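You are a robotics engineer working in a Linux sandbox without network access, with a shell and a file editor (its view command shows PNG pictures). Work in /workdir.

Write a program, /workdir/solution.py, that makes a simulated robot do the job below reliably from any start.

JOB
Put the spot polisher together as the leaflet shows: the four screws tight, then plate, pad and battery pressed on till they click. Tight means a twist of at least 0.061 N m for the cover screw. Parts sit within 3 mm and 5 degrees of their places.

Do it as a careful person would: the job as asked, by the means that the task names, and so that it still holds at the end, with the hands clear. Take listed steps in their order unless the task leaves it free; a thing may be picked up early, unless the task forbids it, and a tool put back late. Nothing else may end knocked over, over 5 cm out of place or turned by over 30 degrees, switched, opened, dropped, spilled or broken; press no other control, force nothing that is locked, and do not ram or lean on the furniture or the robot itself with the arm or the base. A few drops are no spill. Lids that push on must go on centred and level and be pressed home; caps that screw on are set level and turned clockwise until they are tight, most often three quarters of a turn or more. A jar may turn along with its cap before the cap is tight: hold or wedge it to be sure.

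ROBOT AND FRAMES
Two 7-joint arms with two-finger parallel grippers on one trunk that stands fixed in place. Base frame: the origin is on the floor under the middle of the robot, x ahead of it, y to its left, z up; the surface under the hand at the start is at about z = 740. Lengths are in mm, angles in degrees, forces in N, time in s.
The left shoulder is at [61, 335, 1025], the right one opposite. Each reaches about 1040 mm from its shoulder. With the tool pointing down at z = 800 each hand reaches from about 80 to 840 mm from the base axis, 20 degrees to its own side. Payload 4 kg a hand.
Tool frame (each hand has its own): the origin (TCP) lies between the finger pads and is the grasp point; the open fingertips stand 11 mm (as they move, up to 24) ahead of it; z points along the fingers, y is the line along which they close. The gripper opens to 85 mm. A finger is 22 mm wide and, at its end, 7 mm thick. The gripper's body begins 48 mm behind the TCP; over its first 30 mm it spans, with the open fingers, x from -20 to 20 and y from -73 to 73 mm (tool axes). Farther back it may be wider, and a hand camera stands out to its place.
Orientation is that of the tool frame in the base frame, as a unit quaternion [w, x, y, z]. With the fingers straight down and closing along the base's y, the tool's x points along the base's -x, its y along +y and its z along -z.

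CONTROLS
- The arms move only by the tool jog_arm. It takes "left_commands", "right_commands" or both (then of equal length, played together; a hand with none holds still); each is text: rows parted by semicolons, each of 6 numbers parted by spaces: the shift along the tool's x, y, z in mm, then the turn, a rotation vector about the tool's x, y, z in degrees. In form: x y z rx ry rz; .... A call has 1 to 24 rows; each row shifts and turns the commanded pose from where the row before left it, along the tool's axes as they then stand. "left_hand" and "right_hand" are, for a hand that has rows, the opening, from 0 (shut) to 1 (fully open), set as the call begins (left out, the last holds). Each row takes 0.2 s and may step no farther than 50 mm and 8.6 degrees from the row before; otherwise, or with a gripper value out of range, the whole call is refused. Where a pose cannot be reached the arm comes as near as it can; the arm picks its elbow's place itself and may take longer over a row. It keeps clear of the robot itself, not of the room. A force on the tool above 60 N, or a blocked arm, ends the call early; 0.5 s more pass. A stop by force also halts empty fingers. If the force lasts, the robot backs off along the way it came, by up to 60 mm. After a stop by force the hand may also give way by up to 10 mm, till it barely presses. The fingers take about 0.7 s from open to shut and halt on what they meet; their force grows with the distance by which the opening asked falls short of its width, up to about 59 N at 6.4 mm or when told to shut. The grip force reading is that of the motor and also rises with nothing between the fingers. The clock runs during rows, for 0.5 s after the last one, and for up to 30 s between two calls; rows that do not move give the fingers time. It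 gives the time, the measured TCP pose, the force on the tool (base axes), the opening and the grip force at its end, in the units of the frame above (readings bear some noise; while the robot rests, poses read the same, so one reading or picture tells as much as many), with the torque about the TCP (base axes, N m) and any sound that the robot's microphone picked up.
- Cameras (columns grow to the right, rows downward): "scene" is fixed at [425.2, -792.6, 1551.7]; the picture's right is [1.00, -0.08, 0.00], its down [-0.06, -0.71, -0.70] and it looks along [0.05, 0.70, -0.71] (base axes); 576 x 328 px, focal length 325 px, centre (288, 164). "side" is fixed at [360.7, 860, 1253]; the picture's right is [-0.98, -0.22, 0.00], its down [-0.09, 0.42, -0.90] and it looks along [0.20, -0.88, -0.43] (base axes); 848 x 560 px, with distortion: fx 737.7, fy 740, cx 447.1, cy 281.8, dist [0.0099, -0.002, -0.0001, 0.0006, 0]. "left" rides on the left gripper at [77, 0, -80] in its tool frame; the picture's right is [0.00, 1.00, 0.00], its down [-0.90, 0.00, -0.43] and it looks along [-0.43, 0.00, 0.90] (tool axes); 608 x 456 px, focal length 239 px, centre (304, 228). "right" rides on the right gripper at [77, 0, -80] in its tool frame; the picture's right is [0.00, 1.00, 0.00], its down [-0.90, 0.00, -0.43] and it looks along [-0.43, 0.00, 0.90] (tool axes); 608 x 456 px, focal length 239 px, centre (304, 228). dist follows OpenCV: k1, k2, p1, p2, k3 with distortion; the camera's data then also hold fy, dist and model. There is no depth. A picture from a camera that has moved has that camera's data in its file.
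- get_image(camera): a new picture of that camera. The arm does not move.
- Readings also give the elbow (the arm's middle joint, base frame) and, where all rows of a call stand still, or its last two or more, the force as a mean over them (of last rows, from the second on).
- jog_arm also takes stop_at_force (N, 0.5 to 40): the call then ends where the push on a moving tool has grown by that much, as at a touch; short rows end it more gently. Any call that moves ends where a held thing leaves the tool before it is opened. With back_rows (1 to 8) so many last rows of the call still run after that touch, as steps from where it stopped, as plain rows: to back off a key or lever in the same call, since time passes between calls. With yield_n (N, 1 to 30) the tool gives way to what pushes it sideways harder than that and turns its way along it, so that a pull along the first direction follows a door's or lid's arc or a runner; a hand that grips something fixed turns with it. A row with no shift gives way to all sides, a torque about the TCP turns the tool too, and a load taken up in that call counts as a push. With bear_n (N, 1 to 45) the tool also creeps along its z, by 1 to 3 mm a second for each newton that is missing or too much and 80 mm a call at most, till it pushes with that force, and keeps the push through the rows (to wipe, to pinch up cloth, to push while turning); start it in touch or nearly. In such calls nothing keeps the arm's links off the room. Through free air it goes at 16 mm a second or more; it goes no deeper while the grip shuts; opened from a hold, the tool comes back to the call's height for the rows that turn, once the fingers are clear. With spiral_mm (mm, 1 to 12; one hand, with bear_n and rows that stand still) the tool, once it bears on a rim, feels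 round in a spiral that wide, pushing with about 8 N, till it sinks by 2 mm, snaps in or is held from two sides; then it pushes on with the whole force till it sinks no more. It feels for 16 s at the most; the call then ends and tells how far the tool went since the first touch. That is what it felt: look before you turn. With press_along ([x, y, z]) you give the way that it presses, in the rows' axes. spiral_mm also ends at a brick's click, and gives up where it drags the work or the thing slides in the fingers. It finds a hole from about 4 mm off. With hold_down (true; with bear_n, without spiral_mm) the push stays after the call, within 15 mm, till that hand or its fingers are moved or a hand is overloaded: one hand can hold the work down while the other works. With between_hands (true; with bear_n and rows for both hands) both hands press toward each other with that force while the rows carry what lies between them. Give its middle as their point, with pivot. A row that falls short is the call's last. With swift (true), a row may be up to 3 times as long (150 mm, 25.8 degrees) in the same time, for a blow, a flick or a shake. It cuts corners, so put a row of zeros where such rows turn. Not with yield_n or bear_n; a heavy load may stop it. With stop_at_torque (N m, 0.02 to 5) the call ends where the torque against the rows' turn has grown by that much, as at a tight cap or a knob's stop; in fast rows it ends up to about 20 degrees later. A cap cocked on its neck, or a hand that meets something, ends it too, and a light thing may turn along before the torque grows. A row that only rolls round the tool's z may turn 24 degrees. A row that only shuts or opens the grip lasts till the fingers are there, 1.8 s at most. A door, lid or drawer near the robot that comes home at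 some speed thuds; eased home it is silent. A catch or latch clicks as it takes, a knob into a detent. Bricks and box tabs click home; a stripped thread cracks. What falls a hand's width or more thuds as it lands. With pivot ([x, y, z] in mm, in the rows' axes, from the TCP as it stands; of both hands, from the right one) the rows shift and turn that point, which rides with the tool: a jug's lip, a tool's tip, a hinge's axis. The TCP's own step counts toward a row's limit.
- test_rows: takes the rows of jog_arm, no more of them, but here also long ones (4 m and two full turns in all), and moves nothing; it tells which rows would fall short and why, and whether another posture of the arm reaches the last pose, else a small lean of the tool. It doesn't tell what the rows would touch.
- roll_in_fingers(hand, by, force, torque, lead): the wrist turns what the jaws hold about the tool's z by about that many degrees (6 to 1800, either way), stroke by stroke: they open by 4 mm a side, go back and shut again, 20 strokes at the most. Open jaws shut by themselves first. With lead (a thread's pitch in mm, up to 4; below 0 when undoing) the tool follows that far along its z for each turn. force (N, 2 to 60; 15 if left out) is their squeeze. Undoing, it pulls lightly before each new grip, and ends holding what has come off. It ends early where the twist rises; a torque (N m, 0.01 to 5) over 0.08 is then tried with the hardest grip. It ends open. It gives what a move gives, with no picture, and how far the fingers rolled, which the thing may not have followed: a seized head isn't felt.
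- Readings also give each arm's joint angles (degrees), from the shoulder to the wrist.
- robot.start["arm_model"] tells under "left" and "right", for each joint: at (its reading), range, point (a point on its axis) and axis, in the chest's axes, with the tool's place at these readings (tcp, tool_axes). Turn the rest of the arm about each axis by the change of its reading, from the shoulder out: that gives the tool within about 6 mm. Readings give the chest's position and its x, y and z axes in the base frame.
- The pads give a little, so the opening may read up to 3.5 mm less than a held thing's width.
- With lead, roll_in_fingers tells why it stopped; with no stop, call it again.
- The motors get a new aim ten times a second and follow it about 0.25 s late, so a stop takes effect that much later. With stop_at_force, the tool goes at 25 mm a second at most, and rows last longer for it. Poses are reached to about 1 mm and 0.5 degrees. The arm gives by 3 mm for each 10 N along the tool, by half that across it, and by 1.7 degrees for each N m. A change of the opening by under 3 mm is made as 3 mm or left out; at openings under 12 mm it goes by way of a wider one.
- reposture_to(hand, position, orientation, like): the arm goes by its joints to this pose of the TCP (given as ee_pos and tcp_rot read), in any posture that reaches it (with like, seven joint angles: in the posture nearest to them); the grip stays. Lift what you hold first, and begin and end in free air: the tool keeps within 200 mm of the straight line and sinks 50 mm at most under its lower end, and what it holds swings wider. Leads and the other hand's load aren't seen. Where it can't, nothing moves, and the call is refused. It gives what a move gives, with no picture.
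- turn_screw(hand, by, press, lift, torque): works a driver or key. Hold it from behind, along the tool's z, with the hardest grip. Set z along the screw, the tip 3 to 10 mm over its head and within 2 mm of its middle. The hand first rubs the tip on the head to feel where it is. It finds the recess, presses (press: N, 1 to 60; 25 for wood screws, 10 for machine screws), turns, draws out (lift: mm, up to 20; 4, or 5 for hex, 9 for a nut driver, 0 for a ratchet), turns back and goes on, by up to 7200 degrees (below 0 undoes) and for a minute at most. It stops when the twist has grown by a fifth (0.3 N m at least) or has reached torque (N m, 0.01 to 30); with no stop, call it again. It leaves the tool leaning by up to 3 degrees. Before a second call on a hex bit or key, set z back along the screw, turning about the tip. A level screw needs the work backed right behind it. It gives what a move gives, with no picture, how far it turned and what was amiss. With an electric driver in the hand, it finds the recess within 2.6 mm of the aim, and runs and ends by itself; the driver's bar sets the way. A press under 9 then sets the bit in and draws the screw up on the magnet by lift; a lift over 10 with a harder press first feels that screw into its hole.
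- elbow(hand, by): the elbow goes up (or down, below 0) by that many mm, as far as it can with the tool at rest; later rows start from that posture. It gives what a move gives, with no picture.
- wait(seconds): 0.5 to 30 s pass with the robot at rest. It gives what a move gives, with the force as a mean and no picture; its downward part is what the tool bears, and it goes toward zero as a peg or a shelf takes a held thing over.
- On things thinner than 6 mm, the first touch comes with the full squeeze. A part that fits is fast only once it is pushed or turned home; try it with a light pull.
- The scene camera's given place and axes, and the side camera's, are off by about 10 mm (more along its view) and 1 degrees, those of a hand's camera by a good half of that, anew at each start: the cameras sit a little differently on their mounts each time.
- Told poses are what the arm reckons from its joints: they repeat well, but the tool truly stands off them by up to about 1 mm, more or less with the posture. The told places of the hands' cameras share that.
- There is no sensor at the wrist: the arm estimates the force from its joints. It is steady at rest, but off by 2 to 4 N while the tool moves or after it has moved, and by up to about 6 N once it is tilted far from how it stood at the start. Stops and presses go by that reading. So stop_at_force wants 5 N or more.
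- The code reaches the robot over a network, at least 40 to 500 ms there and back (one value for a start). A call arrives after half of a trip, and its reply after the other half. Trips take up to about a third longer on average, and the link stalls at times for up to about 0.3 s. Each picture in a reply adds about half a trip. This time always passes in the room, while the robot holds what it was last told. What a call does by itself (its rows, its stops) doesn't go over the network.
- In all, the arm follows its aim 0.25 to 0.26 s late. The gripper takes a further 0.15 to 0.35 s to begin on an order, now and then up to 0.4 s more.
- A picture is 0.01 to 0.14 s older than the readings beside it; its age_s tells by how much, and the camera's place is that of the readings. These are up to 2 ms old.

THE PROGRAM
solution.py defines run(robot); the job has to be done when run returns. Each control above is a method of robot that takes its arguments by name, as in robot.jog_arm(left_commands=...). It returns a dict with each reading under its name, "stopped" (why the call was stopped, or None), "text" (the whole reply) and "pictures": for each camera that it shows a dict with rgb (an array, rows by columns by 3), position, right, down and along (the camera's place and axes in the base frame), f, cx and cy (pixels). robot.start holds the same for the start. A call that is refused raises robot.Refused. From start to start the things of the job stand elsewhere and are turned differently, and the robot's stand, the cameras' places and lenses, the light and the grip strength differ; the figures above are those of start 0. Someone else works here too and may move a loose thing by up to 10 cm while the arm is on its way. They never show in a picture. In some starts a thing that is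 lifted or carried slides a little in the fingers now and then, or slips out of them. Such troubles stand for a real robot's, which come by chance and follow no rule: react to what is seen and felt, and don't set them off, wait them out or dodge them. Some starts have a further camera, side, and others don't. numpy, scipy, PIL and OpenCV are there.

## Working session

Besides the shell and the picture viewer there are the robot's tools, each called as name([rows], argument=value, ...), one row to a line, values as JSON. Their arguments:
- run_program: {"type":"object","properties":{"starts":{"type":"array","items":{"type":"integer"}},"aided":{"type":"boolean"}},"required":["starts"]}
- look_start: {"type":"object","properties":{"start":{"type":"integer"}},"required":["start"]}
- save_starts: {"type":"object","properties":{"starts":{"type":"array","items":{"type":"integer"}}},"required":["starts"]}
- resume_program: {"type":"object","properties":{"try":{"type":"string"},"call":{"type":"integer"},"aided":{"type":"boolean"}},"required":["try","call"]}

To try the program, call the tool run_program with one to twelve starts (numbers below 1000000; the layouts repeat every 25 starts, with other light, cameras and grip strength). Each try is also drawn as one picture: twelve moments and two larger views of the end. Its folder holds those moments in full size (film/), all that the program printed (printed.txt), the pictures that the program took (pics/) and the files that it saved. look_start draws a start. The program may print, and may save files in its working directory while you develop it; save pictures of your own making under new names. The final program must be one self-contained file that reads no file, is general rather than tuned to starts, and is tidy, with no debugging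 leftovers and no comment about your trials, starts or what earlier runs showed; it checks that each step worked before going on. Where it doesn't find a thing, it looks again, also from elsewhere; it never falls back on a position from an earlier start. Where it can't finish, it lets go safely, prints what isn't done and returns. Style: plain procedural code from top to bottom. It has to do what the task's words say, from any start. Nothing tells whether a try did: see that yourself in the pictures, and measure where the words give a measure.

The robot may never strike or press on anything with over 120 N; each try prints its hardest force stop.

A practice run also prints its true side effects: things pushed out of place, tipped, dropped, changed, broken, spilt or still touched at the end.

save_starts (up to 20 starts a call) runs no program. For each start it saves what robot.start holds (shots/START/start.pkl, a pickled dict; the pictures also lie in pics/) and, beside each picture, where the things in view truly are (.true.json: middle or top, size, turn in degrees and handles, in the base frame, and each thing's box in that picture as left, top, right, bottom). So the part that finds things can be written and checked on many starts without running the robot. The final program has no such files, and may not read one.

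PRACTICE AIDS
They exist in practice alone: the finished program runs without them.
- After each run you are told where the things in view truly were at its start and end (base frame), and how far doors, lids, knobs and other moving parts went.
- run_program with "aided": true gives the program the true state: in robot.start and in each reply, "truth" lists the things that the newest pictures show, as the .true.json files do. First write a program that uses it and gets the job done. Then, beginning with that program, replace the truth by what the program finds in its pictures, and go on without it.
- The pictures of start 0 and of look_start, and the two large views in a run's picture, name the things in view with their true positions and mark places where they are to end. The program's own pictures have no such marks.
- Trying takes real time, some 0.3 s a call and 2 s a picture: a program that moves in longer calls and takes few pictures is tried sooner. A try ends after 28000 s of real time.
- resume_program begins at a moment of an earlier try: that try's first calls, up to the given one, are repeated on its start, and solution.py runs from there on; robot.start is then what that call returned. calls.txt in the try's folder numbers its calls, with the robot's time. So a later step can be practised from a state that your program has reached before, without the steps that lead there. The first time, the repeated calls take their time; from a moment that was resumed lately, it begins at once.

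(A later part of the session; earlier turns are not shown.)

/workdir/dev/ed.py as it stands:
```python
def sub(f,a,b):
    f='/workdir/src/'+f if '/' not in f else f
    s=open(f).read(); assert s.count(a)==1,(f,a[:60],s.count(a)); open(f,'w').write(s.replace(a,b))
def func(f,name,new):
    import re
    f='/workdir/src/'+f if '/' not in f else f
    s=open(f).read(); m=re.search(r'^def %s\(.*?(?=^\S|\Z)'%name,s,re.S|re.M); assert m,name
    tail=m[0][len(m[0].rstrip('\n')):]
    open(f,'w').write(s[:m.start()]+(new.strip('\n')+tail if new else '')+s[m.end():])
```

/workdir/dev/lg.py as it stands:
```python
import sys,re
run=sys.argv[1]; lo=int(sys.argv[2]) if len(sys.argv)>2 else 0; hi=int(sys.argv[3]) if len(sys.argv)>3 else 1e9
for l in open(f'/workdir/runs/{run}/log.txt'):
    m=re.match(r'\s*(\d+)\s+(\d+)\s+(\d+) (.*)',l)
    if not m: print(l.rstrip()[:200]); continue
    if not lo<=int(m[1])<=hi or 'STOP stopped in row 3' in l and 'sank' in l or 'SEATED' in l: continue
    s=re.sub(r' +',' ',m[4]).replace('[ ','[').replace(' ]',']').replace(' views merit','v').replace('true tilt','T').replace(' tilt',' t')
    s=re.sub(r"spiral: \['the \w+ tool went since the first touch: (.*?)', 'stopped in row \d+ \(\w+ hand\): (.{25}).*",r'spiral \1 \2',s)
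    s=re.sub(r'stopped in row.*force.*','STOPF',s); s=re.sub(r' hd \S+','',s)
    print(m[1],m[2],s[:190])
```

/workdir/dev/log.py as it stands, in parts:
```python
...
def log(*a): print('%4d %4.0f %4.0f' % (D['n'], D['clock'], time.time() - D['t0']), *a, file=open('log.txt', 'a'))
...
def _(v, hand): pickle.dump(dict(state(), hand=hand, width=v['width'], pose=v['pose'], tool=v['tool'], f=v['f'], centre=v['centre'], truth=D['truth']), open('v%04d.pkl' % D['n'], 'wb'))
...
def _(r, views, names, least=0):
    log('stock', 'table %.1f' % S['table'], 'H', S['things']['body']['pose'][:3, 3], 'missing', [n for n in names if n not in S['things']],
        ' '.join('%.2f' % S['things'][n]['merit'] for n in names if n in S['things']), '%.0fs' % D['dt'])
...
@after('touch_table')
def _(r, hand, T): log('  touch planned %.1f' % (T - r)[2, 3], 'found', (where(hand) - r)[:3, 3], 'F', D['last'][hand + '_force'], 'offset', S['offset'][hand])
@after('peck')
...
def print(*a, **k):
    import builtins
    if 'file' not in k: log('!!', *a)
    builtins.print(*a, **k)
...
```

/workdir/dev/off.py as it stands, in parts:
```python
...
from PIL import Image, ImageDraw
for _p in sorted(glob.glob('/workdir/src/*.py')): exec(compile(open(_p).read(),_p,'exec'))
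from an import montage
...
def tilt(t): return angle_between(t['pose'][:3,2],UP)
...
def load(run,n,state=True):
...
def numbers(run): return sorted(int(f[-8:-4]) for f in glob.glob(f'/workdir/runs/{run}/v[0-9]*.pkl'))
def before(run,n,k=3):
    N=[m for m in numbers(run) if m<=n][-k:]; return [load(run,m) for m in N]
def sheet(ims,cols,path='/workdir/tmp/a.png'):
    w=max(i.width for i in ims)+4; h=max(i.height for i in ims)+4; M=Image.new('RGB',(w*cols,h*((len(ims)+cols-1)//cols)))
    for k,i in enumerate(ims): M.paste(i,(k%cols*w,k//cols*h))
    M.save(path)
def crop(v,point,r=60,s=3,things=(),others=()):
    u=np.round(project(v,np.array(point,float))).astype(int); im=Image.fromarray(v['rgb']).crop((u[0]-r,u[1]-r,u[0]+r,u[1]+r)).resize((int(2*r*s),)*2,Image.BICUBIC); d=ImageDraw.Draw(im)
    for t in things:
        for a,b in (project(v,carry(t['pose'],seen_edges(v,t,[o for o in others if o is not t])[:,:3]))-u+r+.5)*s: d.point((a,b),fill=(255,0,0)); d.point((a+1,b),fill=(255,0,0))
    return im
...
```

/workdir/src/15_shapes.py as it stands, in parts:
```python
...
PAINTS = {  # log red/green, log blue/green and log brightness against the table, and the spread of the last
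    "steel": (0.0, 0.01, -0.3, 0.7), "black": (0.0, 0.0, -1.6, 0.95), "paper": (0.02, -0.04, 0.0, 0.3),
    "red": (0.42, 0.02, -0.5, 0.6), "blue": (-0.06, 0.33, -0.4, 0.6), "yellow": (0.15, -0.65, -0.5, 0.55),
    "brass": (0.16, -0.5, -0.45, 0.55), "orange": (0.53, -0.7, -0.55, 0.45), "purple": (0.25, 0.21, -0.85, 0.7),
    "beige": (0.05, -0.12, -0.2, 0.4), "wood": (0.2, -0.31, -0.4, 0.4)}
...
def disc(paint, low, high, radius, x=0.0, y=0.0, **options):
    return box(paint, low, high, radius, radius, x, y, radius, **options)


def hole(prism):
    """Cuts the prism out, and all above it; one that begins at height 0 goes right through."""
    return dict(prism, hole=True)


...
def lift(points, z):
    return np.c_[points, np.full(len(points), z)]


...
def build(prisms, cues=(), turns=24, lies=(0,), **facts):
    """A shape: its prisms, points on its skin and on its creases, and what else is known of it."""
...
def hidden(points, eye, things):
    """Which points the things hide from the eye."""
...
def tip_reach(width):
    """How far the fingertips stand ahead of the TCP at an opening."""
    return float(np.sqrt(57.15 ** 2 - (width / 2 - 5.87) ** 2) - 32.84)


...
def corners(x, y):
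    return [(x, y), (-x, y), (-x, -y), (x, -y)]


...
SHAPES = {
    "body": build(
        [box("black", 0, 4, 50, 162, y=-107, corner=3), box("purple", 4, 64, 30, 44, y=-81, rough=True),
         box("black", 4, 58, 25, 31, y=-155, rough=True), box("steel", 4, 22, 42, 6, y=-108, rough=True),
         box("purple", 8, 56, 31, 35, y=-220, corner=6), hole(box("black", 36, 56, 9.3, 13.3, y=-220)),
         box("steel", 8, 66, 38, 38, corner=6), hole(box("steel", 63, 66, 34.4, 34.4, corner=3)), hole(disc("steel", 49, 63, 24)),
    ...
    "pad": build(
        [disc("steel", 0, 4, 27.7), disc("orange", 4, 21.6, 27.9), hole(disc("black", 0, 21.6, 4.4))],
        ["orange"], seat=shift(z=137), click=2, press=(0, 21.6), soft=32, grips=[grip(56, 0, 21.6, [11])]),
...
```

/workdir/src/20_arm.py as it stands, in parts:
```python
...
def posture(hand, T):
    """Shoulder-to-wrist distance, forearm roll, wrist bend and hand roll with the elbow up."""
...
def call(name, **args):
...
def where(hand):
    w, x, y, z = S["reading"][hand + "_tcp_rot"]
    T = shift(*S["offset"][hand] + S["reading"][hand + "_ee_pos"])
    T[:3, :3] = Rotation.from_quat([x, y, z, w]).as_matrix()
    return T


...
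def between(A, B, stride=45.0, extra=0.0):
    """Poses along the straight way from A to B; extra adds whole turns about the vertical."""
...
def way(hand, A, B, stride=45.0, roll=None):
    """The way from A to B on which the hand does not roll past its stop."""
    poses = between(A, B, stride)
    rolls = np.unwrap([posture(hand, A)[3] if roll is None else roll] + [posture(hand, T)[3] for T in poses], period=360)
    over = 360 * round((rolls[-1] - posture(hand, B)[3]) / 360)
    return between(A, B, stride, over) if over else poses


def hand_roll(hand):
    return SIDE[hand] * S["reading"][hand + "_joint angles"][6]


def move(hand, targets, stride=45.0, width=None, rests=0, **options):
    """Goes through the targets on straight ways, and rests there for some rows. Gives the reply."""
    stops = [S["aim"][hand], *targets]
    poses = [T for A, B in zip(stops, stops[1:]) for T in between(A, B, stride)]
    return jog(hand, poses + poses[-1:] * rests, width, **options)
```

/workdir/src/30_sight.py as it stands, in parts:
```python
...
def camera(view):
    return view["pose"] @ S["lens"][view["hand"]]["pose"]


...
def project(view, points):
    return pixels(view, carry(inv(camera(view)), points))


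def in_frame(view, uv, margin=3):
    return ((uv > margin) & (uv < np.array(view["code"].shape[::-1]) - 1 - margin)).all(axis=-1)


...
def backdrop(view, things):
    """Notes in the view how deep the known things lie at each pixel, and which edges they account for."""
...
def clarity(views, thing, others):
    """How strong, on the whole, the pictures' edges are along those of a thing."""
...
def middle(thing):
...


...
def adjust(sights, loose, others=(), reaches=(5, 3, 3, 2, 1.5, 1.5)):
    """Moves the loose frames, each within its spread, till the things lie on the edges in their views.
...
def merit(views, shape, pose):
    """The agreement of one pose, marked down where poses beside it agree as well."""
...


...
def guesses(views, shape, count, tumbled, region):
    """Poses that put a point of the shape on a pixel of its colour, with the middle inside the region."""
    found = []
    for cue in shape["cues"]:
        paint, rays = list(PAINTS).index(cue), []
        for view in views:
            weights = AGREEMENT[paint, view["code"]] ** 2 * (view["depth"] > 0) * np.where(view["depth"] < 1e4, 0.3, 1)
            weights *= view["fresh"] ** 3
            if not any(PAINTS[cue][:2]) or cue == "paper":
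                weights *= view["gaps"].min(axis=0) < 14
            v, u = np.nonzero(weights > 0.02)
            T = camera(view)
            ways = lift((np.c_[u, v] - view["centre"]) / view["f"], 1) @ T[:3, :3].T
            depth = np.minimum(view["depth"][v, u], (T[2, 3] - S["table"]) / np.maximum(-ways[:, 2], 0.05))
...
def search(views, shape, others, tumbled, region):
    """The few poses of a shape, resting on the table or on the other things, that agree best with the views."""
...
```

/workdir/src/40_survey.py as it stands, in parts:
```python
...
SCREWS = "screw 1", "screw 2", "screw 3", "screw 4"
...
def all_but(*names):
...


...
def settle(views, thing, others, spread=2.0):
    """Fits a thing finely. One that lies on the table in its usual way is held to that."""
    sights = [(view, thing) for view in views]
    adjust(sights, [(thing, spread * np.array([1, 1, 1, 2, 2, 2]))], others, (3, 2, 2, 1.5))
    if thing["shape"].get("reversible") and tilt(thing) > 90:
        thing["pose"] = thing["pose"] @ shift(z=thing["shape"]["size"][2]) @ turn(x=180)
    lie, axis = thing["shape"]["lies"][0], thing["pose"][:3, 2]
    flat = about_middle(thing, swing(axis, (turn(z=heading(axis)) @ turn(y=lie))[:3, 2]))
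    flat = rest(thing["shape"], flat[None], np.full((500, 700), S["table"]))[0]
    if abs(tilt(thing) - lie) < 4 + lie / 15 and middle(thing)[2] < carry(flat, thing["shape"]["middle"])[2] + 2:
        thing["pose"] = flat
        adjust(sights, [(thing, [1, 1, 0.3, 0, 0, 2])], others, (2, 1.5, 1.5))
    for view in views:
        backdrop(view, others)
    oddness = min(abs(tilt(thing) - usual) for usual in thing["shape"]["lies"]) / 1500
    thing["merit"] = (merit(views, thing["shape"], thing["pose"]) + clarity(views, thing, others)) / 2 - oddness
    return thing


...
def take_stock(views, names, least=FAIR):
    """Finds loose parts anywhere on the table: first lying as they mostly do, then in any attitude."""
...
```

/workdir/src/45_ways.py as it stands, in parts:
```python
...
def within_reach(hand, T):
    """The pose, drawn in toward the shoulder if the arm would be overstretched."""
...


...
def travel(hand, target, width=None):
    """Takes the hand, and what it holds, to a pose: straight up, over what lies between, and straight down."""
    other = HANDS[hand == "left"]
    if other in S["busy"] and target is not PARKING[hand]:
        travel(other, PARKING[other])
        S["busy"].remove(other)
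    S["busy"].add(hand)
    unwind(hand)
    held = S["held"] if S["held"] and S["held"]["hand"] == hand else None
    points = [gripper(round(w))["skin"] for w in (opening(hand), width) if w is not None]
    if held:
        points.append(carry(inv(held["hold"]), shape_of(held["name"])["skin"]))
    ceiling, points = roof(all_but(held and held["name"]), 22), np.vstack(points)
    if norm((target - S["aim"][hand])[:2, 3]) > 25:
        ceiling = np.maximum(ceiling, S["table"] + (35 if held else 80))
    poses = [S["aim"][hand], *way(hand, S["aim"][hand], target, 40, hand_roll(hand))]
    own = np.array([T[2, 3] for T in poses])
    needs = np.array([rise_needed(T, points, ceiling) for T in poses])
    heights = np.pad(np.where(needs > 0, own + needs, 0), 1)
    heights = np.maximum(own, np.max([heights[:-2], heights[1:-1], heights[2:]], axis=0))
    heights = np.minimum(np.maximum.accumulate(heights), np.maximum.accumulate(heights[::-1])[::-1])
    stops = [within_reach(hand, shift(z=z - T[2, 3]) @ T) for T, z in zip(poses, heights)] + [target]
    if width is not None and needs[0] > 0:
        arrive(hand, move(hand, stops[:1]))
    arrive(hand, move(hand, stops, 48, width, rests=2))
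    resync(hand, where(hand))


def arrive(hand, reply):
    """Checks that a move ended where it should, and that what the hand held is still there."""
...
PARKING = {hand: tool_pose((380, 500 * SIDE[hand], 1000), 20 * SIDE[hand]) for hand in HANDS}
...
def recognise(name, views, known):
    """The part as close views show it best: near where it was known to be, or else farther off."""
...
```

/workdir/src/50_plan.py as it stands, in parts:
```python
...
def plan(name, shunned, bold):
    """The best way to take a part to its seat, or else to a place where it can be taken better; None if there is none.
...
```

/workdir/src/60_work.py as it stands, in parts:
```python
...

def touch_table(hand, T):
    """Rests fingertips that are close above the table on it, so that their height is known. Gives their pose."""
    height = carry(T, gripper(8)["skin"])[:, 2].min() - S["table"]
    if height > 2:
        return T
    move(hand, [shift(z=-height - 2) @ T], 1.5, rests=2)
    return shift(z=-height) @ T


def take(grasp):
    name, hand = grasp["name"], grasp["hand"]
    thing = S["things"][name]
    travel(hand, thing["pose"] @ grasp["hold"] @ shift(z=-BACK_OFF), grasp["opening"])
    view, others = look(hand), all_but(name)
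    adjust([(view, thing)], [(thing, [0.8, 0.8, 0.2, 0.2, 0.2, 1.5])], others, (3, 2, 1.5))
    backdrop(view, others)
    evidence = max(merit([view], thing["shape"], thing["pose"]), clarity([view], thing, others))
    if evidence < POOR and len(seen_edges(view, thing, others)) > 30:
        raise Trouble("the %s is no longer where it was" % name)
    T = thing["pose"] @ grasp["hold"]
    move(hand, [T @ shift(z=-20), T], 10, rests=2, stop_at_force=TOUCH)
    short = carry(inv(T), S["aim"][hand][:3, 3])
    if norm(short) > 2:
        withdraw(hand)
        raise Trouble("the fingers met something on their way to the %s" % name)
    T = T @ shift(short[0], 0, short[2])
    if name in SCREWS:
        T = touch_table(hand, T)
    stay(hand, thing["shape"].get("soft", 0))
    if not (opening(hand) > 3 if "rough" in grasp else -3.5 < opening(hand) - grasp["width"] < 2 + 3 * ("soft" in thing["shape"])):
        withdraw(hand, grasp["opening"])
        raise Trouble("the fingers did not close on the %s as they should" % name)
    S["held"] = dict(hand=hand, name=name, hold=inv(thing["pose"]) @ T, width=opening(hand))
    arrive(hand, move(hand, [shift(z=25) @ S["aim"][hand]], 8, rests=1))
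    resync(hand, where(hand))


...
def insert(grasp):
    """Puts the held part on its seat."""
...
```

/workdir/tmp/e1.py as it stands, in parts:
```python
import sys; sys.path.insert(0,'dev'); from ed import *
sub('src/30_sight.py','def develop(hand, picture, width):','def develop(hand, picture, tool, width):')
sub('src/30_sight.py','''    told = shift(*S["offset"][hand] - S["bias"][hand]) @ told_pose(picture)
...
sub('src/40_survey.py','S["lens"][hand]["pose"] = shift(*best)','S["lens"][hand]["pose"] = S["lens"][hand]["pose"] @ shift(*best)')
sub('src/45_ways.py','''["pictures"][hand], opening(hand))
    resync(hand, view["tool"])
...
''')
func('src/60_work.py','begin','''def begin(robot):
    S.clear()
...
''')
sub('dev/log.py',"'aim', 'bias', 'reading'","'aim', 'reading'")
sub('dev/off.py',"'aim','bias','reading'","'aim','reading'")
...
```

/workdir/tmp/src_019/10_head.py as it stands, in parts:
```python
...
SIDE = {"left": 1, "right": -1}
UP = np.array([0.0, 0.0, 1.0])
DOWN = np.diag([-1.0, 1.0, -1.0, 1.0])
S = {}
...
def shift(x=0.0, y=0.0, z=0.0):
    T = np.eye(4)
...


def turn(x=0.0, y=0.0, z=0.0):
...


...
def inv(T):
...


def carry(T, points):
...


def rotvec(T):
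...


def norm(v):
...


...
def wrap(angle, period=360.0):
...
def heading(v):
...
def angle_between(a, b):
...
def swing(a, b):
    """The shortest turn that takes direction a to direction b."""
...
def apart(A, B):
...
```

```bash
cd /workdir; cat > tmp/t4.py <<'E'
exec(open('dev/off.py').read())
import re,collections
G=collections.defaultdict(list)
for f in sorted(glob.glob('runs/0[23][0-9]_*/log.txt')):
    run=f.split('/')[1]; name=''; H=None
    if run<'024': continue
    for l in open(f):
        m=re.search(r'stock table \S+ H \[(.*?)\]',l)
        if m and H is None: H=np.array(m[1].split(),float); Ht=np.array([round((H[0]-580)/50)*50+580,round((H[1]-140)/50)*50+140,740]); eH=H-Ht
        if ' == ' in l: name=l.split(' == ')[1].strip()
        m=re.search(r'plan (\w+) w(\d+) pitch(\S+)',l)
        if m: pitch=int(m[3]); touch=None
        m=re.search(r'touch planned (\S+) found \[(.*?)\]',l)
        if m: touch=(float(m[1]),float(m[2].split()[2]))
        if H is None or not name.startswith('mount screw'): continue
        m=re.search(r'hold slid \[(.*?)\].*offset \[(.*?)\] \[(.*?)\].*err \[(.*?)\] true tilt (\d+)',l)
        if m:
            n=int(l.split()[0]); d=pickle.load(open(f'runs/{run}/v{n:04d}.pkl','rb')); P=d['tool']@inv(d['held']['hold'])
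            e=np.array(m[4].split(),float)-eH
            if np.abs(e).max()>5: continue
            tr=np.array(m[3].split(),float)-e; pre=carry(P,(0,0,11.5))-tr
            G[(run>='030',pitch)].append((*(P[:3,:3].T@pre),*(P[:3,:3].T@e),*(touch or (0,0))))
for k in sorted(G):
    A=np.array(G[k]); print(k,len(A),'pre',A[:,:3].mean(0),A[:,:3].std(0),'post',A[:,3:6].mean(0),A[:,3:6].std(0))
    if k[0] and len(A)>3: print(A[:,[0,3,6,7]].T.round(1))
E
python3 tmp/t4.py
```

```text
(False, -50) 2 pre [-0.61 -0.17 -0.27] [0.69 0.08 0.28] post [-0.69 -0.11 -0.7 ] [0.51 0.01 0.1 ]
(False, -40) 10 pre [0.25 0.03 0.16] [0.48 0.55 0.68] post [ 0.24 -0.09 -0.06] [0.56 0.5  0.61]
(False, -30) 21 pre [ 0.12  0.08 -0.34] [0.71 0.31 0.93] post [ 0.07  0.1  -0.4 ] [0.79 0.34 0.89]
(False, 0) 2 pre [-0.63 -0.06 -1.09] [0.94 0.32 0.08] post [-0.13  0.04 -0.85] [0.89 0.05 0.05]
(False, 20) 1 pre [ 0.17 -0.   -1.41] [0. 0. 0.] post [ 0.27 -0.07 -1.3 ] [0. 0. 0.]
(False, 40) 22 pre [ 0.28 -0.    0.04] [0.7  0.41 0.74] post [ 0.19 -0.05  0.05] [0.73 0.44 0.79]
(False, 50) 4 pre [ 0.69 -0.09  0.88] [0.56 0.33 0.9 ] post [ 0.69 -0.09  0.98] [0.32 0.49 0.84]
(True, -50) 2 pre [ 1.1  -0.09  0.36] [0.44 0.1  0.33] post [ 1.33 -0.1  -0.5 ] [0.38 0.07 0.  ]
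(True, -40) 1 pre [-0.56 -0.16  1.16] [0. 0. 0.] post [-0.24 -0.21  0.7 ] [0. 0. 0.]
(True, -30) 16 pre [ 0.74 -0.12  0.61] [0.66 0.44 0.42] post [ 0.65 -0.22  0.66] [0.69 0.44 0.43]
[[ 1.2  0.3 -0.   2.   1.   1.4  0.9  0.1  1.3  1.3  1.1  0.5 -0.4  0.8 -0.4  0.9]
 [ 1.1  0.3  0.   1.9  0.8  1.4  0.7 -0.4  1.1  1.2  1.1  0.4 -0.5  0.7 -0.5  1. ]
 [ 0.9  1.3  0.   1.6  1.5  1.6  1.2  1.5  1.9  1.7  1.4  0.9  0.8  1.7  1.2  1.2]
 [ 0.6  1.1  0.3  0.7  0.3  0.1  0.3  0.3  0.7 -0.2  0.1 -0.4 -0.  -0.2  1.6 -0. ]]
(True, 40) 10 pre [0.75 0.01 0.51] [0.34 0.49 0.4 ] post [0.36 0.07 0.68] [0.43 0.57 0.41]
[[ 0.9  1.4  0.9  0.4  0.2  0.4  0.6  0.7  0.9  1.1]
 [ 0.7  0.8  0.5 -0.3  0.1 -0.3  0.5  0.2  0.3  1.1]
 [ 1.2  1.4  1.   1.1  0.7  1.1  1.   1.3  1.2  2. ]
 [-0.1  0.9  0.9 -0.3 -1.1  0.8  0.3  0.8 -0.   0.7]]
(True, 50) 1 pre [ 0.59 -0.51  1.07] [0. 0. 0.] post [ 0.2  -0.35  1.2 ] [0. 0. 0.]
```

```bash
cd /workdir; cat > tmp/t1.py <<'E'
exec(open('dev/off.py').read())
run='030_start113'
N=[n for n in numbers(run) if 495<n<=561]; ims=[]
p=np.array([649,106,756.])
for n in N:
    v=load(run,n); u=project(v,p)
    if in_frame(v,u,30) and carry(inv(camera(v)),p)[2]>30 and hidden(p[None]+[[0,0,12]],camera(v)[:3,3],all_but('pad')+[v['gripper']]).sum()==0: ims.append(crop(v,p,60,2.5)); print(n,end=' ')
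sheet(ims[:12],6)
E
python3 tmp/t1.py
```

```text
497 499 501 505 507 509 511 520 547 556 559 
```

View /workdir/tmp/a.png

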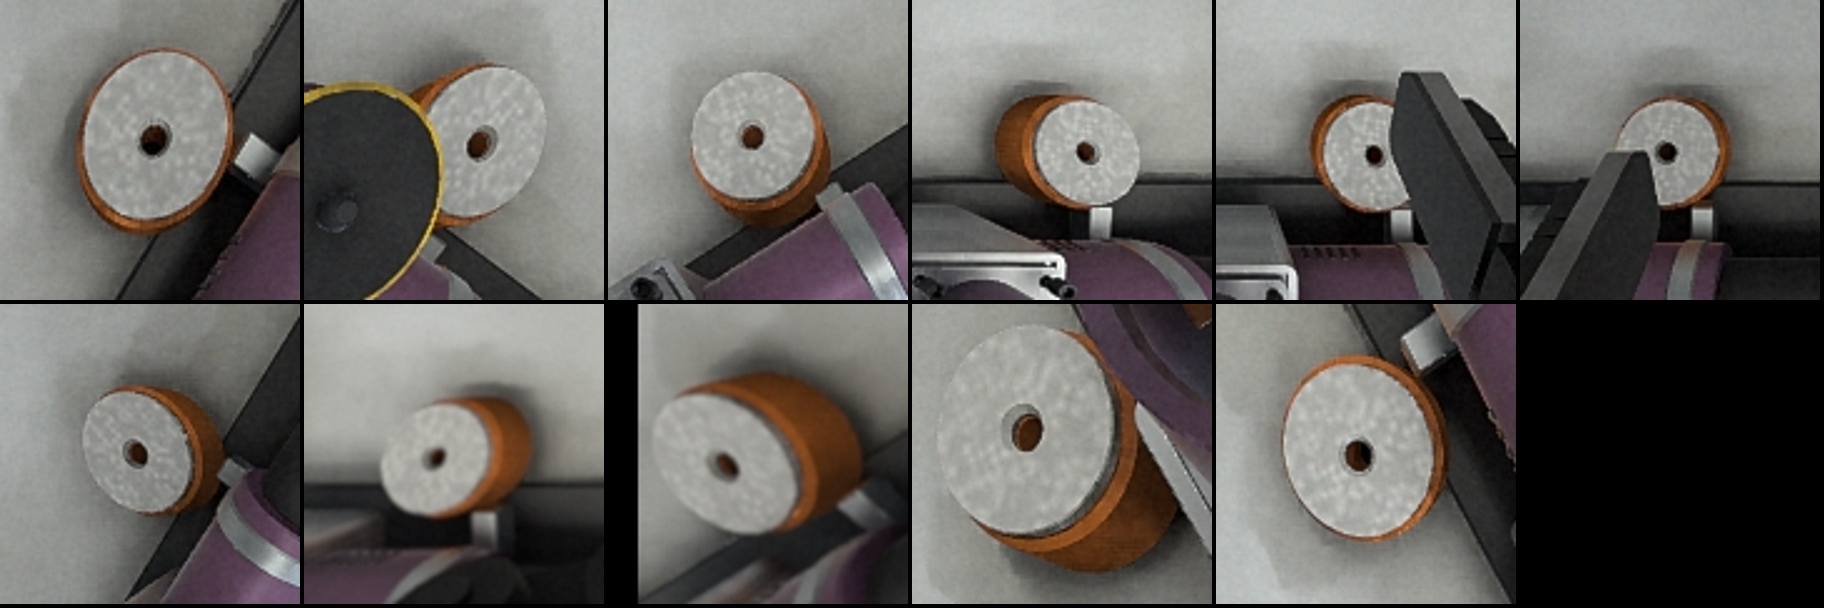

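```bash
cd /workdir; cat > tmp/t1.py <<'E'
exec(open('dev/off.py').read())
run='030_start113'
V=[load(run,n) for n in (497,499,501,505,507,509,511,520,556,559)]
others=all_but('pad')
def mkshape(r,h,h2,r2=27.9): return build([disc("paper",0,h,r),disc("orange",h,h2,(r+r2)/2,rough=True),disc("orange",h2,21.6,r2),hole(disc("black",0,21.6,4.4))],["orange"])
sh=mkshape(25,3,6)
best=None
for hd in range(0,360,45):
    P=shift(649,106,756.6)@turn(z=hd)@turn(y=170)@shift(z=-10.8); x=dict(shape=sh,pose=P)
    adjust([(v,x) for v in V],[(x,[3,3,3,5,5,5])],others,(6,4,3,2,1.5,1.5)); c=clarity(V,x,others)
    if not best or c>best[0]: best=c,x
x=best[1]; print(best[0],middle(x),tilt(x))
p=[25,3,6]
def ev(p):
    y=dict(shape=mkshape(*p),pose=x['pose'].copy()); adjust([(v,y) for v in V],[(y,[1,1,1,1,1,1])],others,(2,1.5)); return clarity(V,y,others),y
for it in range(2):
  for k in range(3):
    R=[(ev([*p[:k],p[k]+d,*p[k+1:]])[0],p[k]+d) for d in (-1.2,-.6,0,.6,1.2)]; p[k]=max(R)[1]; print(k,[(round(a,3),round(b,1)) for a,b in R])
c,y=ev(p)
for v in V: backdrop(v,others)
print(c,merit(V,y['shape'],y['pose']),merit(V,SHAPES['pad'],y['pose']))
sheet([crop(v,middle(y),60,3,[y],others) for v in V],5)
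E
python3 tmp/t1.py
```

```text
0.644022228635446 [649.27 105.01 755.99] 170.1864512556337
0 [(np.float64(0.481), 23.8), (np.float64(0.572), 24.4), (np.float64(0.643), 25), (np.float64(0.649), 25.6), (np.float64(0.575), 26.2)]
1 [(np.float64(0.645), 1.8), (np.float64(0.649), 2.4), (np.float64(0.649), 3), (np.float64(0.65), 3.6), (np.float64(0.649), 4.2)]
2 [(np.float64(0.646), 4.8), (np.float64(0.65), 5.4), (np.float64(0.65), 6), (np.float64(0.638), 6.6), (np.float64(0.629), 7.2)]
0 [(np.float64(0.577), 24.4), (np.float64(0.647), 25.0), (np.float64(0.65), 25.6), (np.float64(0.579), 26.2), (np.float64(0.475), 26.8)]
1 [(np.float64(0.65), 2.4), (np.float64(0.65), 3.0), (np.float64(0.65), 3.6), (np.float64(0.65), 4.2), (np.float64(0.65), 4.8)]
2 [(np.float64(0.633), 4.2), (np.float64(0.647), 4.8), (np.float64(0.65), 5.4), (np.float64(0.649), 6.0), (np.float64(0.638), 6.6)]
0.6503504194110507 0.8234401540314673 0.5216683902951185
```

View /workdir/tmp/a.png

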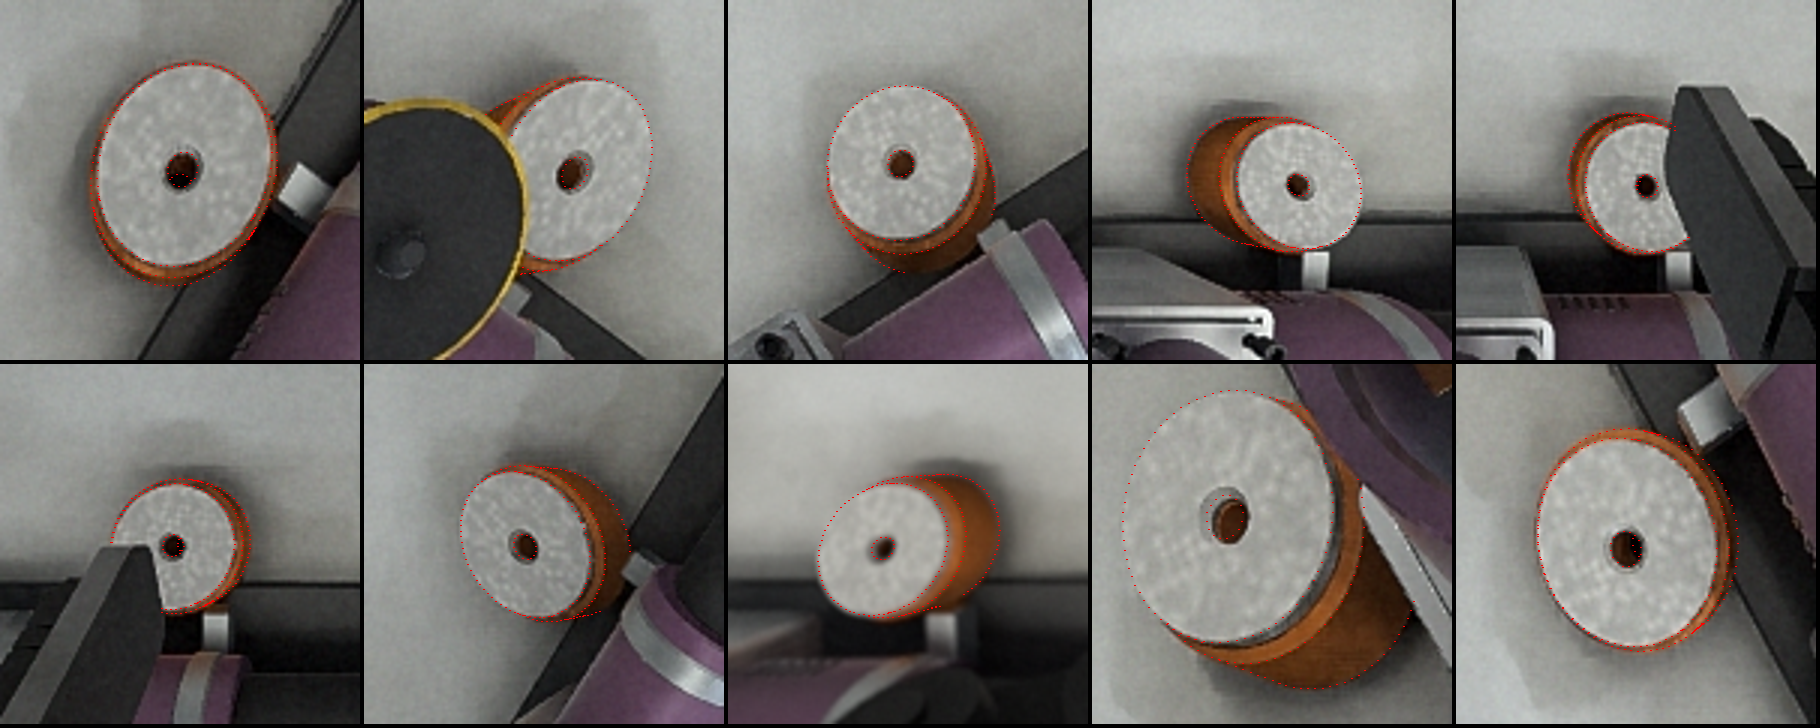

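```bash
cd /workdir; python3 - <<'E'
import sys; sys.path.insert(0,'dev')
from ed import *
sub('src/15_shapes.py','''[disc("steel", 0, 4, 27.7), disc("orange", 4, 21.6, 27.9), hole(disc("black", 0, 21.6, 4.4))],''',
'''[disc("steel", 0, 3, 25.3), disc("orange", 3, 5.6, 26.5, rough=True), disc("orange", 5.6, 21.6, 27.9),
         hole(disc("black", 0, 21.6, 4.4))],''')
sub('src/30_sight.py','''        paint, rays = list(PAINTS).index(cue), []
''','''        paint, rays = list(PAINTS).index(cue), [np.zeros((0, 7))]
''')
f='src/60_work.py'
func(f,'touch_table','''def touch_table(hand, thing, T):
    """Rests fingertips that are close above the table on it, which fixes how deep they take a thing that lies there.

    Gives their pose in the thing's frame."""
    height = carry(T, lift(corners(11, 11), tip_reach(8)))[:, 2].min() - S["table"]
    sunk = S["table"] - carry(thing["pose"], thing["shape"]["skin"])[:, 2].min()
    if height + sunk < 1.2 and abs(sunk) < 1.2:
        move(hand, [shift(z=-height - 2.5) @ T], 1.5, rests=2)
        T = shift(z=-height - sunk) @ T
    return inv(thing["pose"]) @ T
''')
sub(f,"""    if name in SCREWS:
        T = touch_table(hand, T)
""","""    hold = touch_table(hand, thing, T) if name in SCREWS else inv(thing["pose"]) @ T
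""")
sub(f,"""hold=inv(thing["pose"]) @ T, width""","""hold=hold, width""")
sub('dev/log.py',"""def _(r, hand, T): log('  touch planned %.1f' % (T - r)[2, 3], 'found', (where(hand) - r)[:3, 3],""","""def _(r, hand, x, T): log('  touch planned %.1f' % (T - x['pose'] @ r)[2, 3], 'found', (where(hand) - x['pose'] @ r)[:3, 3],""")
E
cat > tmp/t5.py <<'E'
import glob,re,collections
G=collections.defaultdict(list)
for f in sorted(glob.glob('runs/0[123][0-9]_*/log.txt')):
    run=f.split('/')[1]; w=None
    for l in open(f):
        m=re.search(r'!! the (.*?)( \d)? slipped out',l)
        if m: w=m[1]
        m=re.search(r'seen .*merit (\S+).*err \[(.*?)\] true tilt (\d+)',l)
        if m and w and max(abs(float(x)) for x in m[2].split())<4: G[w].append('%s/%s:T%s m%s'%(run[1:3],run[9:],m[3],m[1])); w=None
for k in G: print(k,G[k])
E
python3 tmp/t5.py
cat > tmp/t1.py <<'E'
exec(open('dev/off.py').read())
run='030_start113'
V=[load(run,n) for n in numbers(run) if 502<n<=526]; S['things'].pop('pad',None)
for k in range(3):
    S['rng']=np.random.default_rng(k); take_stock(V,['pad']); x=S['things'].get('pad'); print(x and (middle(x),tilt(x),x['merit']))
V=[load(run,n) for n in (497,499,501)]; x=recognise('pad',V,S['things']['pad']); print(middle(x),tilt(x),x['merit'])
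S['things']['pad']=x; t=time.time(); p=plan('pad',[],False); print(p and (p['hand'],p['final'],p['cost'],angle_between(p['goal'][:3,2],UP)),time.time()-t)
V=before(run,487); x=recognise('pad',V,S['things']['pad']); print(middle(x),tilt(x),x['merit'])
E
python3 tmp/t1.py
```

```text
red bearing ['18/3:T0 m0.55', '27/110:T0 m0.71']
spindle ['18/3:T0 m0.62', '30/119:T0 m0.65']
screw ['19/0:T83 m0.58', '19/4:T84 m0.71', '21/7:T84 m0.69', '21/7:T84 m0.69', '24/22:T83 m0.64', '27/101:T84 m0.62', '27/102:T84 m0.74', '27/103:T84 m0.67', '27/115:T84 m0.51', '29/102:T83 m0.71', '29/115:T84 m0.64', '30/119:T83 m0.78', '30/124:T84 m0.73', '30/124:T84 m0.76']
cover ['21/7:T5 m0.67', '29/115:T0 m0.61']
counterweight ['24/22:T180 m0.75']
pad ['24/22:T0 m0.77']
plate ['30/119:T0 m0.80']
(array([649.13, 104.74, 756.36]), np.float64(169.5013256673873), np.float64(0.49020018438248536))
(array([649.18, 104.71, 756.37]), np.float64(169.618747690811), np.float64(0.4866282444214685))
(array([649.12, 104.74, 756.35]), np.float64(169.45866943046738), np.float64(0.50131577760109))
[579.74 178.53 893.11] 2.7351503918121653 0.09184117337054731
('left', True, np.float64(1.8214010774092615), np.float64(0.0036237034220402906)) 0.2828352451324463
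[708.21 -13.93 751.62] 0.0036237278624036214 0.8128688163668228
```

```bash
cd /workdir; python3 dev/lg.py 030_start123 108 130 | cut -c1-200; grep -n "" runs/030_start123/jogs.txt | awk -F: '$2+0>=113 && $2+0<=130' | cut -d: -f2- | cut -c1-250
```

```text
115 253  seen screw 1 3v 0.59 [476.6 -88.7 743.8] t 84.0 yaw -102.3 | err [-1.4 -0.7 0.8] T 83 yaw 12.0 4s
115 253  plan right w8 pitch40 lean44 x8.5 d3.0 o28/20 c7.7 [552.9 217.3 802.2] 4s
120 271  touch planned 0.9 found [0.5 0.1 0.8] F [-0.4, -2.1, 4.5] offset [0.1 0.3 0.6]
122 274  took merit 0.72 w 8.1 g 47.9 short [0.6 -0. 0.6] offset [0.1 0.3 0.6]
124 281  REACH
124 281 !! the right arm was stopped: out of reach; trying again
126 284 !! a move was refused: it found no way there; nothing moved; trying again
128 285 !! a move was refused: it found no way there; nothing moved; trying again
130 287 !! a move was refused: it found no way there; nothing moved; trying again
113 left 2 [  0.    0.  -54.6   0.    0.    0. ] {} aim0 [395.6 -55.9 788.7] -> [395.5 -56.2 843.6] F [1.7, -0.1, 0.3] w 84.8 0.1 J [ 24.  48. -44.  88.  37.  59.  12.] 
114 left 9 [  26.1 -172.7   21.9    0.     0.     0. ] {'left_hand': 1.0} aim0 [395.6 -55.9 843.3] -> [568.2 -81.6 822.1] F [-0.2, -1.1, -0.4] w 84.8 0.1 J [ 25.  65. -41.  51.  38.  75.  33.] 
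116 left 20 [-435.2 -288.5 -177.5    0.     0.  -110. ] {} aim0 [569.2 -81.5 822.5] -> [ 377.4  499.2 1000.3] F [-0.3, -1.1, 0.2] w 84.8 0.0 J [-48.  11. -24. 104.   5.  66.   2.] 
117 right 18 [-146.5 -214.9  313.9   26.6  -30.5   82.1] {'right_hand': 0.3352941176470588} aim0 [ 382.6 -500.5 1000.3] -> [ 469.9 -130.6  790.7] F [1.1, -0.6, 1.4] w 28.9 0.1 J [ 15.  47.  23. 123. -91.  60. -18.] 
119 right 6 [ 0.3  1.2 36.9 -0.1  0.  -0.1] {'stop_at_force': 9.0} aim0 [ 470.1 -130.4  791.9] -> [ 474.3 -105.1  765.4] F [0.7, -1.6, 0.3] w 28.9 0.0 J [ 18.  51.  22. 122. -97.  59. -15.] 
120 right 4 [2.  0.  2.1 0.  0.  0. ] {} aim0 [ 474.  -105.3  765.2] -> [ 474.5 -105.2  765.1] F [-0.4, -2.1, 4.5] w 28.9 0.0 J [ 18.  51.  22. 122. -97.  59. -15.] 
121 right 1 [0. 0. 0. 0. 0. 0.] {'right_hand': 0.0} aim0 [ 474.  -105.3  762.3] -> [ 474.9 -105.1  765.3] F [-0.2, -2.3, 6.5] w 8.1 48.4 J [ 17.  51.  22. 122. -97.  59. -15.] 
122 right 5 [-17.4   0.  -18.    0.    0.    0. ] {} aim0 [ 474.  -105.3  762.3] -> [ 474.3 -104.8  787.6] F [0.9, -1.3, -0.7] w 8.1 47.9 J [ 18.  48.  22. 122. -94.  58. -19.] 
123 right 24 [-24.  137.3  62.7  17.  -13.7 155.8] {} aim0 [ 474.2 -105.1  787.5] -> [514.3 100.1 849.6] F [0.9, -1.3, 0.3] w 8.1 48.2 J [  54.   39.    7.  102. -143.  -11. -171.] 
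124 right 16 [ 79.  -44.5  26.  -16.   -2.6  88.1] {} aim0 [512.1 100.9 849.6] -> [521.9 136.9 855.6] F [2.1, -1.6, -0.7] w 8.1 48.2 J [  70.   44.   26.   93. -176.  -17. -175.] 
125 right 2 [ 25.2  25.5 -53.4   0.    0.    0. ] {} aim0 [521.9 136.9 855.6] -> [521.5 136.4 920.2] F [1.0, -0.8, -0.8] w 8.1 47.7 J [  70.   38.   26.   90. -174.  -26. -173.] 
126 right 2 [ 31.4  31.7 -66.4   0.    0.    0. ] {} aim0 [521.9 136.9 920. ] -> [522.8 136.7 999.9] F [1.5, 0.3, 1.4] w 8.1 47.7 J [  69.   33.   25.   83. -173.  -38. -171.] 
127 right 1 [0. 0. 0. 0. 0. 0.] {} aim0 [ 521.9  136.9 1000. ] -> [522.9 137.  999.8] F [1.2, 0.4, 1.8] w 8.1 47.6 J [  69.   33.   25.   83. -173.  -38. -171.] 
128 right 1 [0. 0. 0. 0. 0. 0.] {} aim0 [ 521.9  136.9 1000. ] -> [522.9 137.  999.7] F [1.4, 0.5, 1.8] w 8.1 48.0 J [  69.   33.   25.   83. -173.  -38. -171.] 
129 right 1 [0. 0. 0. 0. 0. 0.] {} aim0 [ 521.9  136.9 1000. ] -> [522.9 137.  999.8] F [1.2, 0.3, 1.6] w 8.1 48.2 J [  69.   33.   25.   83. -173.  -38. -171.] 
130 right 1 [0. 0. 0. 0. 0. 0.] {} aim0 [ 521.9  136.9 1000. ] -> [522.9 137.  999.8] F [1.1, 0.4, 1.6] w 8.1 47.7 J [  69.   33.   25.   83. -173.  -38. -171.] 
```

```bash
cd /workdir; python3 - <<'E'
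import pickle
d=pickle.load(open('shots/23/start.pkl','rb'))
print([k for k in d]); print(d['arm_model']['right']); print(d['right_joint angles'],d['right_ee_pos'],d['right_tcp_rot'],d['chest position'],d['chest axes'])
E
grep -l REPOSTURE runs/0[23]*/log.txt | wc -l; grep -c "REACH" runs/0[23]*/log.txt | grep -v ":0"
```

```text
['stopped', 'text', 'clock', 'left_ee_pos', 'left_tcp_rot', 'left_force', 'left_wrist_torque', 'left_grip_width', 'left_grip_force', 'left_joint angles', 'left_elbow', 'right_ee_pos', 'right_tcp_rot', 'right_force', 'right_wrist_torque', 'right_grip_width', 'right_grip_force', 'right_joint angles', 'right_elbow', 'chest position', 'chest axes', 'pictures', 'arm_model']
{'at': [-1.86, 31.73, -38.75, 76.67, 19.56, 78.36, 143.36], 'range': [[-175.0, 175.0], [-126.0, 126.0], [-175.0, 175.0], [2.0, 145.0], [-175.0, 175.0], [-117.0, 117.0], [-175.0, 175.0]], 'point': [[60.0, -330.0, -128.4], [59.8, -335.4, 0.0], [170.2, -345.3, 178.9], [277.6, -343.9, 360.0], [438.2, -217.1, 319.7], [521.4, -155.1, 298.2], [521.0, -154.9, 130.8]], 'axis': [[0.0, 0.0, 1.0], [0.0325, 0.9995, 0.0], [-0.5257, 0.0171, -0.8505], [-0.5067, 0.7968, 0.3292], [-0.7861, -0.5838, 0.203], [-0.596, 0.803, 0.0015], [0.0019, -0.0005, 1.0]], 'slides': [False, False, False, False, False, False, False], 'tcp': [520.7, -154.8, -11.3], 'tool_axes': [[-1.0, 0.001, 0.0019], [0.001, 1.0, 0.0005], [-0.0019, 0.0005, -1.0]]}
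[-1.9, 31.7, -38.8, 76.7, 19.6, 78.4, 143.4] [520.7, -154.8, 1013.9] [-0.001, 0.001, 1.0, 0.0] [-0.0, -0.0, 1024.7] [[1.0, -0.0002, 0.0], [0.0002, 1.0, 0.0], [0.0, 0.0, 1.0]]
5
runs/021_start12/log.txt:14
runs/027_start106/log.txt:1
runs/030_start123/log.txt:1
```

```bash
cd /workdir; grep -n "way(" src/*.py dev/log.py | grep -v "def \|#"; python3 - <<'E'
import sys; sys.path.insert(0,'dev')
from ed import *
f='src/20_arm.py'
func(f,'between','''def between(A, B, stride=45.0, extra=0.0, upright=0.0):
    """Poses along the straight way from A to B. extra adds whole turns about the vertical; upright lessens the lean midway."""
    leans = [rotvec(swing(-UP, T[:3, 2])) for T in (A, B)]
    yaws = [heading((turn(*-lean) @ T)[:3, 0]) for lean, T in zip(leans, (A, B))]
    spin = wrap(yaws[1] - yaws[0]) + extra
    tipping = norm(leans[1] - leans[0]) + upright * (norm(leans[0]) + norm(leans[1]))
    count = int(max(norm(B[:3, 3] - A[:3, 3]) / stride, np.hypot(tipping, spin) / 7.5)) + 1
    return [shift(*A[:3, 3] + t * (B[:3, 3] - A[:3, 3]))
            @ turn(*(leans[0] + t * (leans[1] - leans[0])) * (1 - upright * np.sin(np.pi * t) ** 0.5))
            @ turn(z=yaws[0] + t * spin + 180) @ DOWN for t in np.arange(1, count + 1) / count]
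''')
func(f,'way','''def way(hand, A, B):
    """The way from A to B on which the wrist does not pass through straight, nor the hand roll past its stop."""
    least = min(20, posture(hand, A)[2] - 3)
    for upright in 0, 0.5, 1:
        poses = between(A, B, 40, 0, upright)
        _, forearm_rolls, bends, rolls = np.array([posture(hand, T) for T in poses]).T
        if bends.min() > least and forearm_rolls.max() < 120:
            break
    rolled = np.unwrap([SIDE[hand] * S["reading"][hand + "_joint angles"][6], *rolls], period=360)
    return between(A, B, 40, 360 * round((rolled[-1] - rolls[-1]) / 360), upright)
''')
func(f,'hand_roll','''def joint_pose(hand, angles):
    """The tool's pose at these joint angles."""
    start = S["robot"].start
    model, T, tool = start["arm_model"][hand], shift(*start["chest position"]), shift(*start["arm_model"][hand]["tcp"])
    T[:3, :3], tool[:3, :3] = np.transpose(start["chest axes"]), np.transpose(model["tool_axes"])
    for point, axis, change in zip(model["point"], model["axis"], angles - model["at"]):
        T = T @ shift(*point) @ turn(*change * np.array(axis)) @ inv(shift(*point))
    return T @ tool
''')
f='src/45_ways.py'
func(f,'unwind','''def reposture(hand, T, angles):
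    x, y, z, w = Rotation.from_matrix(T[:3, :3]).as_quat()
    reply = call("reposture_to", hand=hand, position=T[:3, 3].tolist(), orientation=[w, x, y, z], like=angles.tolist())
    S["aim"][hand] = where(hand)
    arrive(hand, reply)


def unwind(hand):
    """Lifts an arm whose shoulder or wrist has turned over, or is at a stop, and parks it in its usual posture."""
    angles, usual = np.array(S["reading"][hand + "_joint angles"]), np.array([0, 25, 0, 85, 0, 70, 0.0])
    if min(angles[1], angles[5]) < 0 or np.abs(angles).max() > 174.3:
        for height in 920, 1000, 1260 + FOREARM_TO_TCP * S["aim"][hand][2, 2]:
            move(hand, [within_reach(hand, shift(z=max(0, height - S["aim"][hand][2, 3])) @ S["aim"][hand])])
        angles = np.array(S["reading"][hand + "_joint angles"])
        if angles[5] < 0 or np.abs(angles[4:]).max() > 165:
            for step in np.linspace(angles, np.r_[angles[:4], usual[4:]], 6)[1:]:
                reposture(hand, joint_pose(hand, step), step)
        reposture(hand, PARKING[hand], usual)
''')
sub(f,'*way(hand, S["aim"][hand], target, 40, hand_roll(hand))]','*way(hand, S["aim"][hand], target)]')
sub('src/30_sight.py','oddness = min(abs(tilt(thing) - usual) for usual in thing["shape"]["lies"]) / 1500','oddness = min(90, *(abs(tilt(thing) - usual) for usual in thing["shape"]["lies"])) / 1500')
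import re,glob
for p in glob.glob('src/*.py'):
    s=open(p).read(); s=s.replace('FOREARM_TO_TCP','WRIST').replace('309.5','WRIST'); open(p,'w').write(s)
sub('src/10_head.py','S = {}\n','WRIST = 309.5  # from the wrist joint to the TCP\nS = {}\n')
E
cat > tmp/t1.py <<'E'
exec(open('dev/off.py').read())
v=load('030_start123',118); hand='right'
class R: start=pickle.load(open('shots/23/start.pkl','rb'))
S['robot']=R
print(joint_pose(hand,np.array([69,33,25,83,-173,-38,-171.]))[:3,3], joint_pose(hand,np.array([18,51,22,122,-97,59,-15.]))[:3,3])
p=plan('screw 1',[],False); A=shift(z=25)@S['things']['screw 1']['pose']@p['hold']; B=shift(z=16)@p['goal']@p['hold']
for u in 0,.5,1: P=np.array([posture(hand,T) for T in between(A,B,40,0,u)]); print(u,P[:,1].round(),P[:,2].round())
W=way(hand,A,B); print(len(W),np.array([posture(hand,T)[3] for T in W]).round(),apart(W[-1],B))
E
python3 tmp/t1.py
```

```text
src/45_ways.py:50:    poses = [S["aim"][hand], *way(hand, S["aim"][hand], target, 40, hand_roll(hand))]
[522.51 133.8  994.8 ] [ 473.29 -104.18  766.54]
0 [ 97. 102. 108. 113. 118. 124. 134. 178.  78.  64.  59.  55.  53.  52.  50.  50.] [38. 34. 29. 24. 19. 13.  7.  2.  5. 11. 18. 24. 30. 36. 43. 49.]
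0.5 [84. 75. 63. 48. 34. 22. 13.  7.  2.  2.  6.  9. 12. 16. 20. 24. 29. 35. 50.] [30. 24. 21. 19. 19. 21. 23. 25. 28. 30. 32. 34. 36. 38. 40. 42. 45. 47. 49.]
1 [66. 41. 23. 13.  7.  4.  2.  1.  0.  0.  0.  0.  0.  0.  1.  1.  3.  4.  7. 11. 16. 25. 50.] [25. 24. 26. 31. 36. 40. 45. 48. 52. 55. 57. 59. 61. 62. 62. 62. 62. 61. 60. 58. 55. 53. 49.]
23 [ 53.  78.  95. 103. 107. 107. 106. 104. 101.  98.  94.  91.  87.  84.  80.  77.  74.  72.  71.  70.  71.  75.  95.] (np.float64(0.0), np.float64(3.6831906728241964e-07))Traceback (most recent call last):
  File "<stdin>", line 56, in <module>
  File "/workdir/dev/ed.py", line 3, in sub
    s=open(f).read(); assert s.count(a)==1,(f,a[:60],s.count(a)); open(f,'w').write(s.replace(a,b))
                             ^^^^^^^^^^^^^
AssertionError: ('src/30_sight.py', 'oddness = min(abs(tilt(thing) - usual) for usual in thing["s', 0)
```

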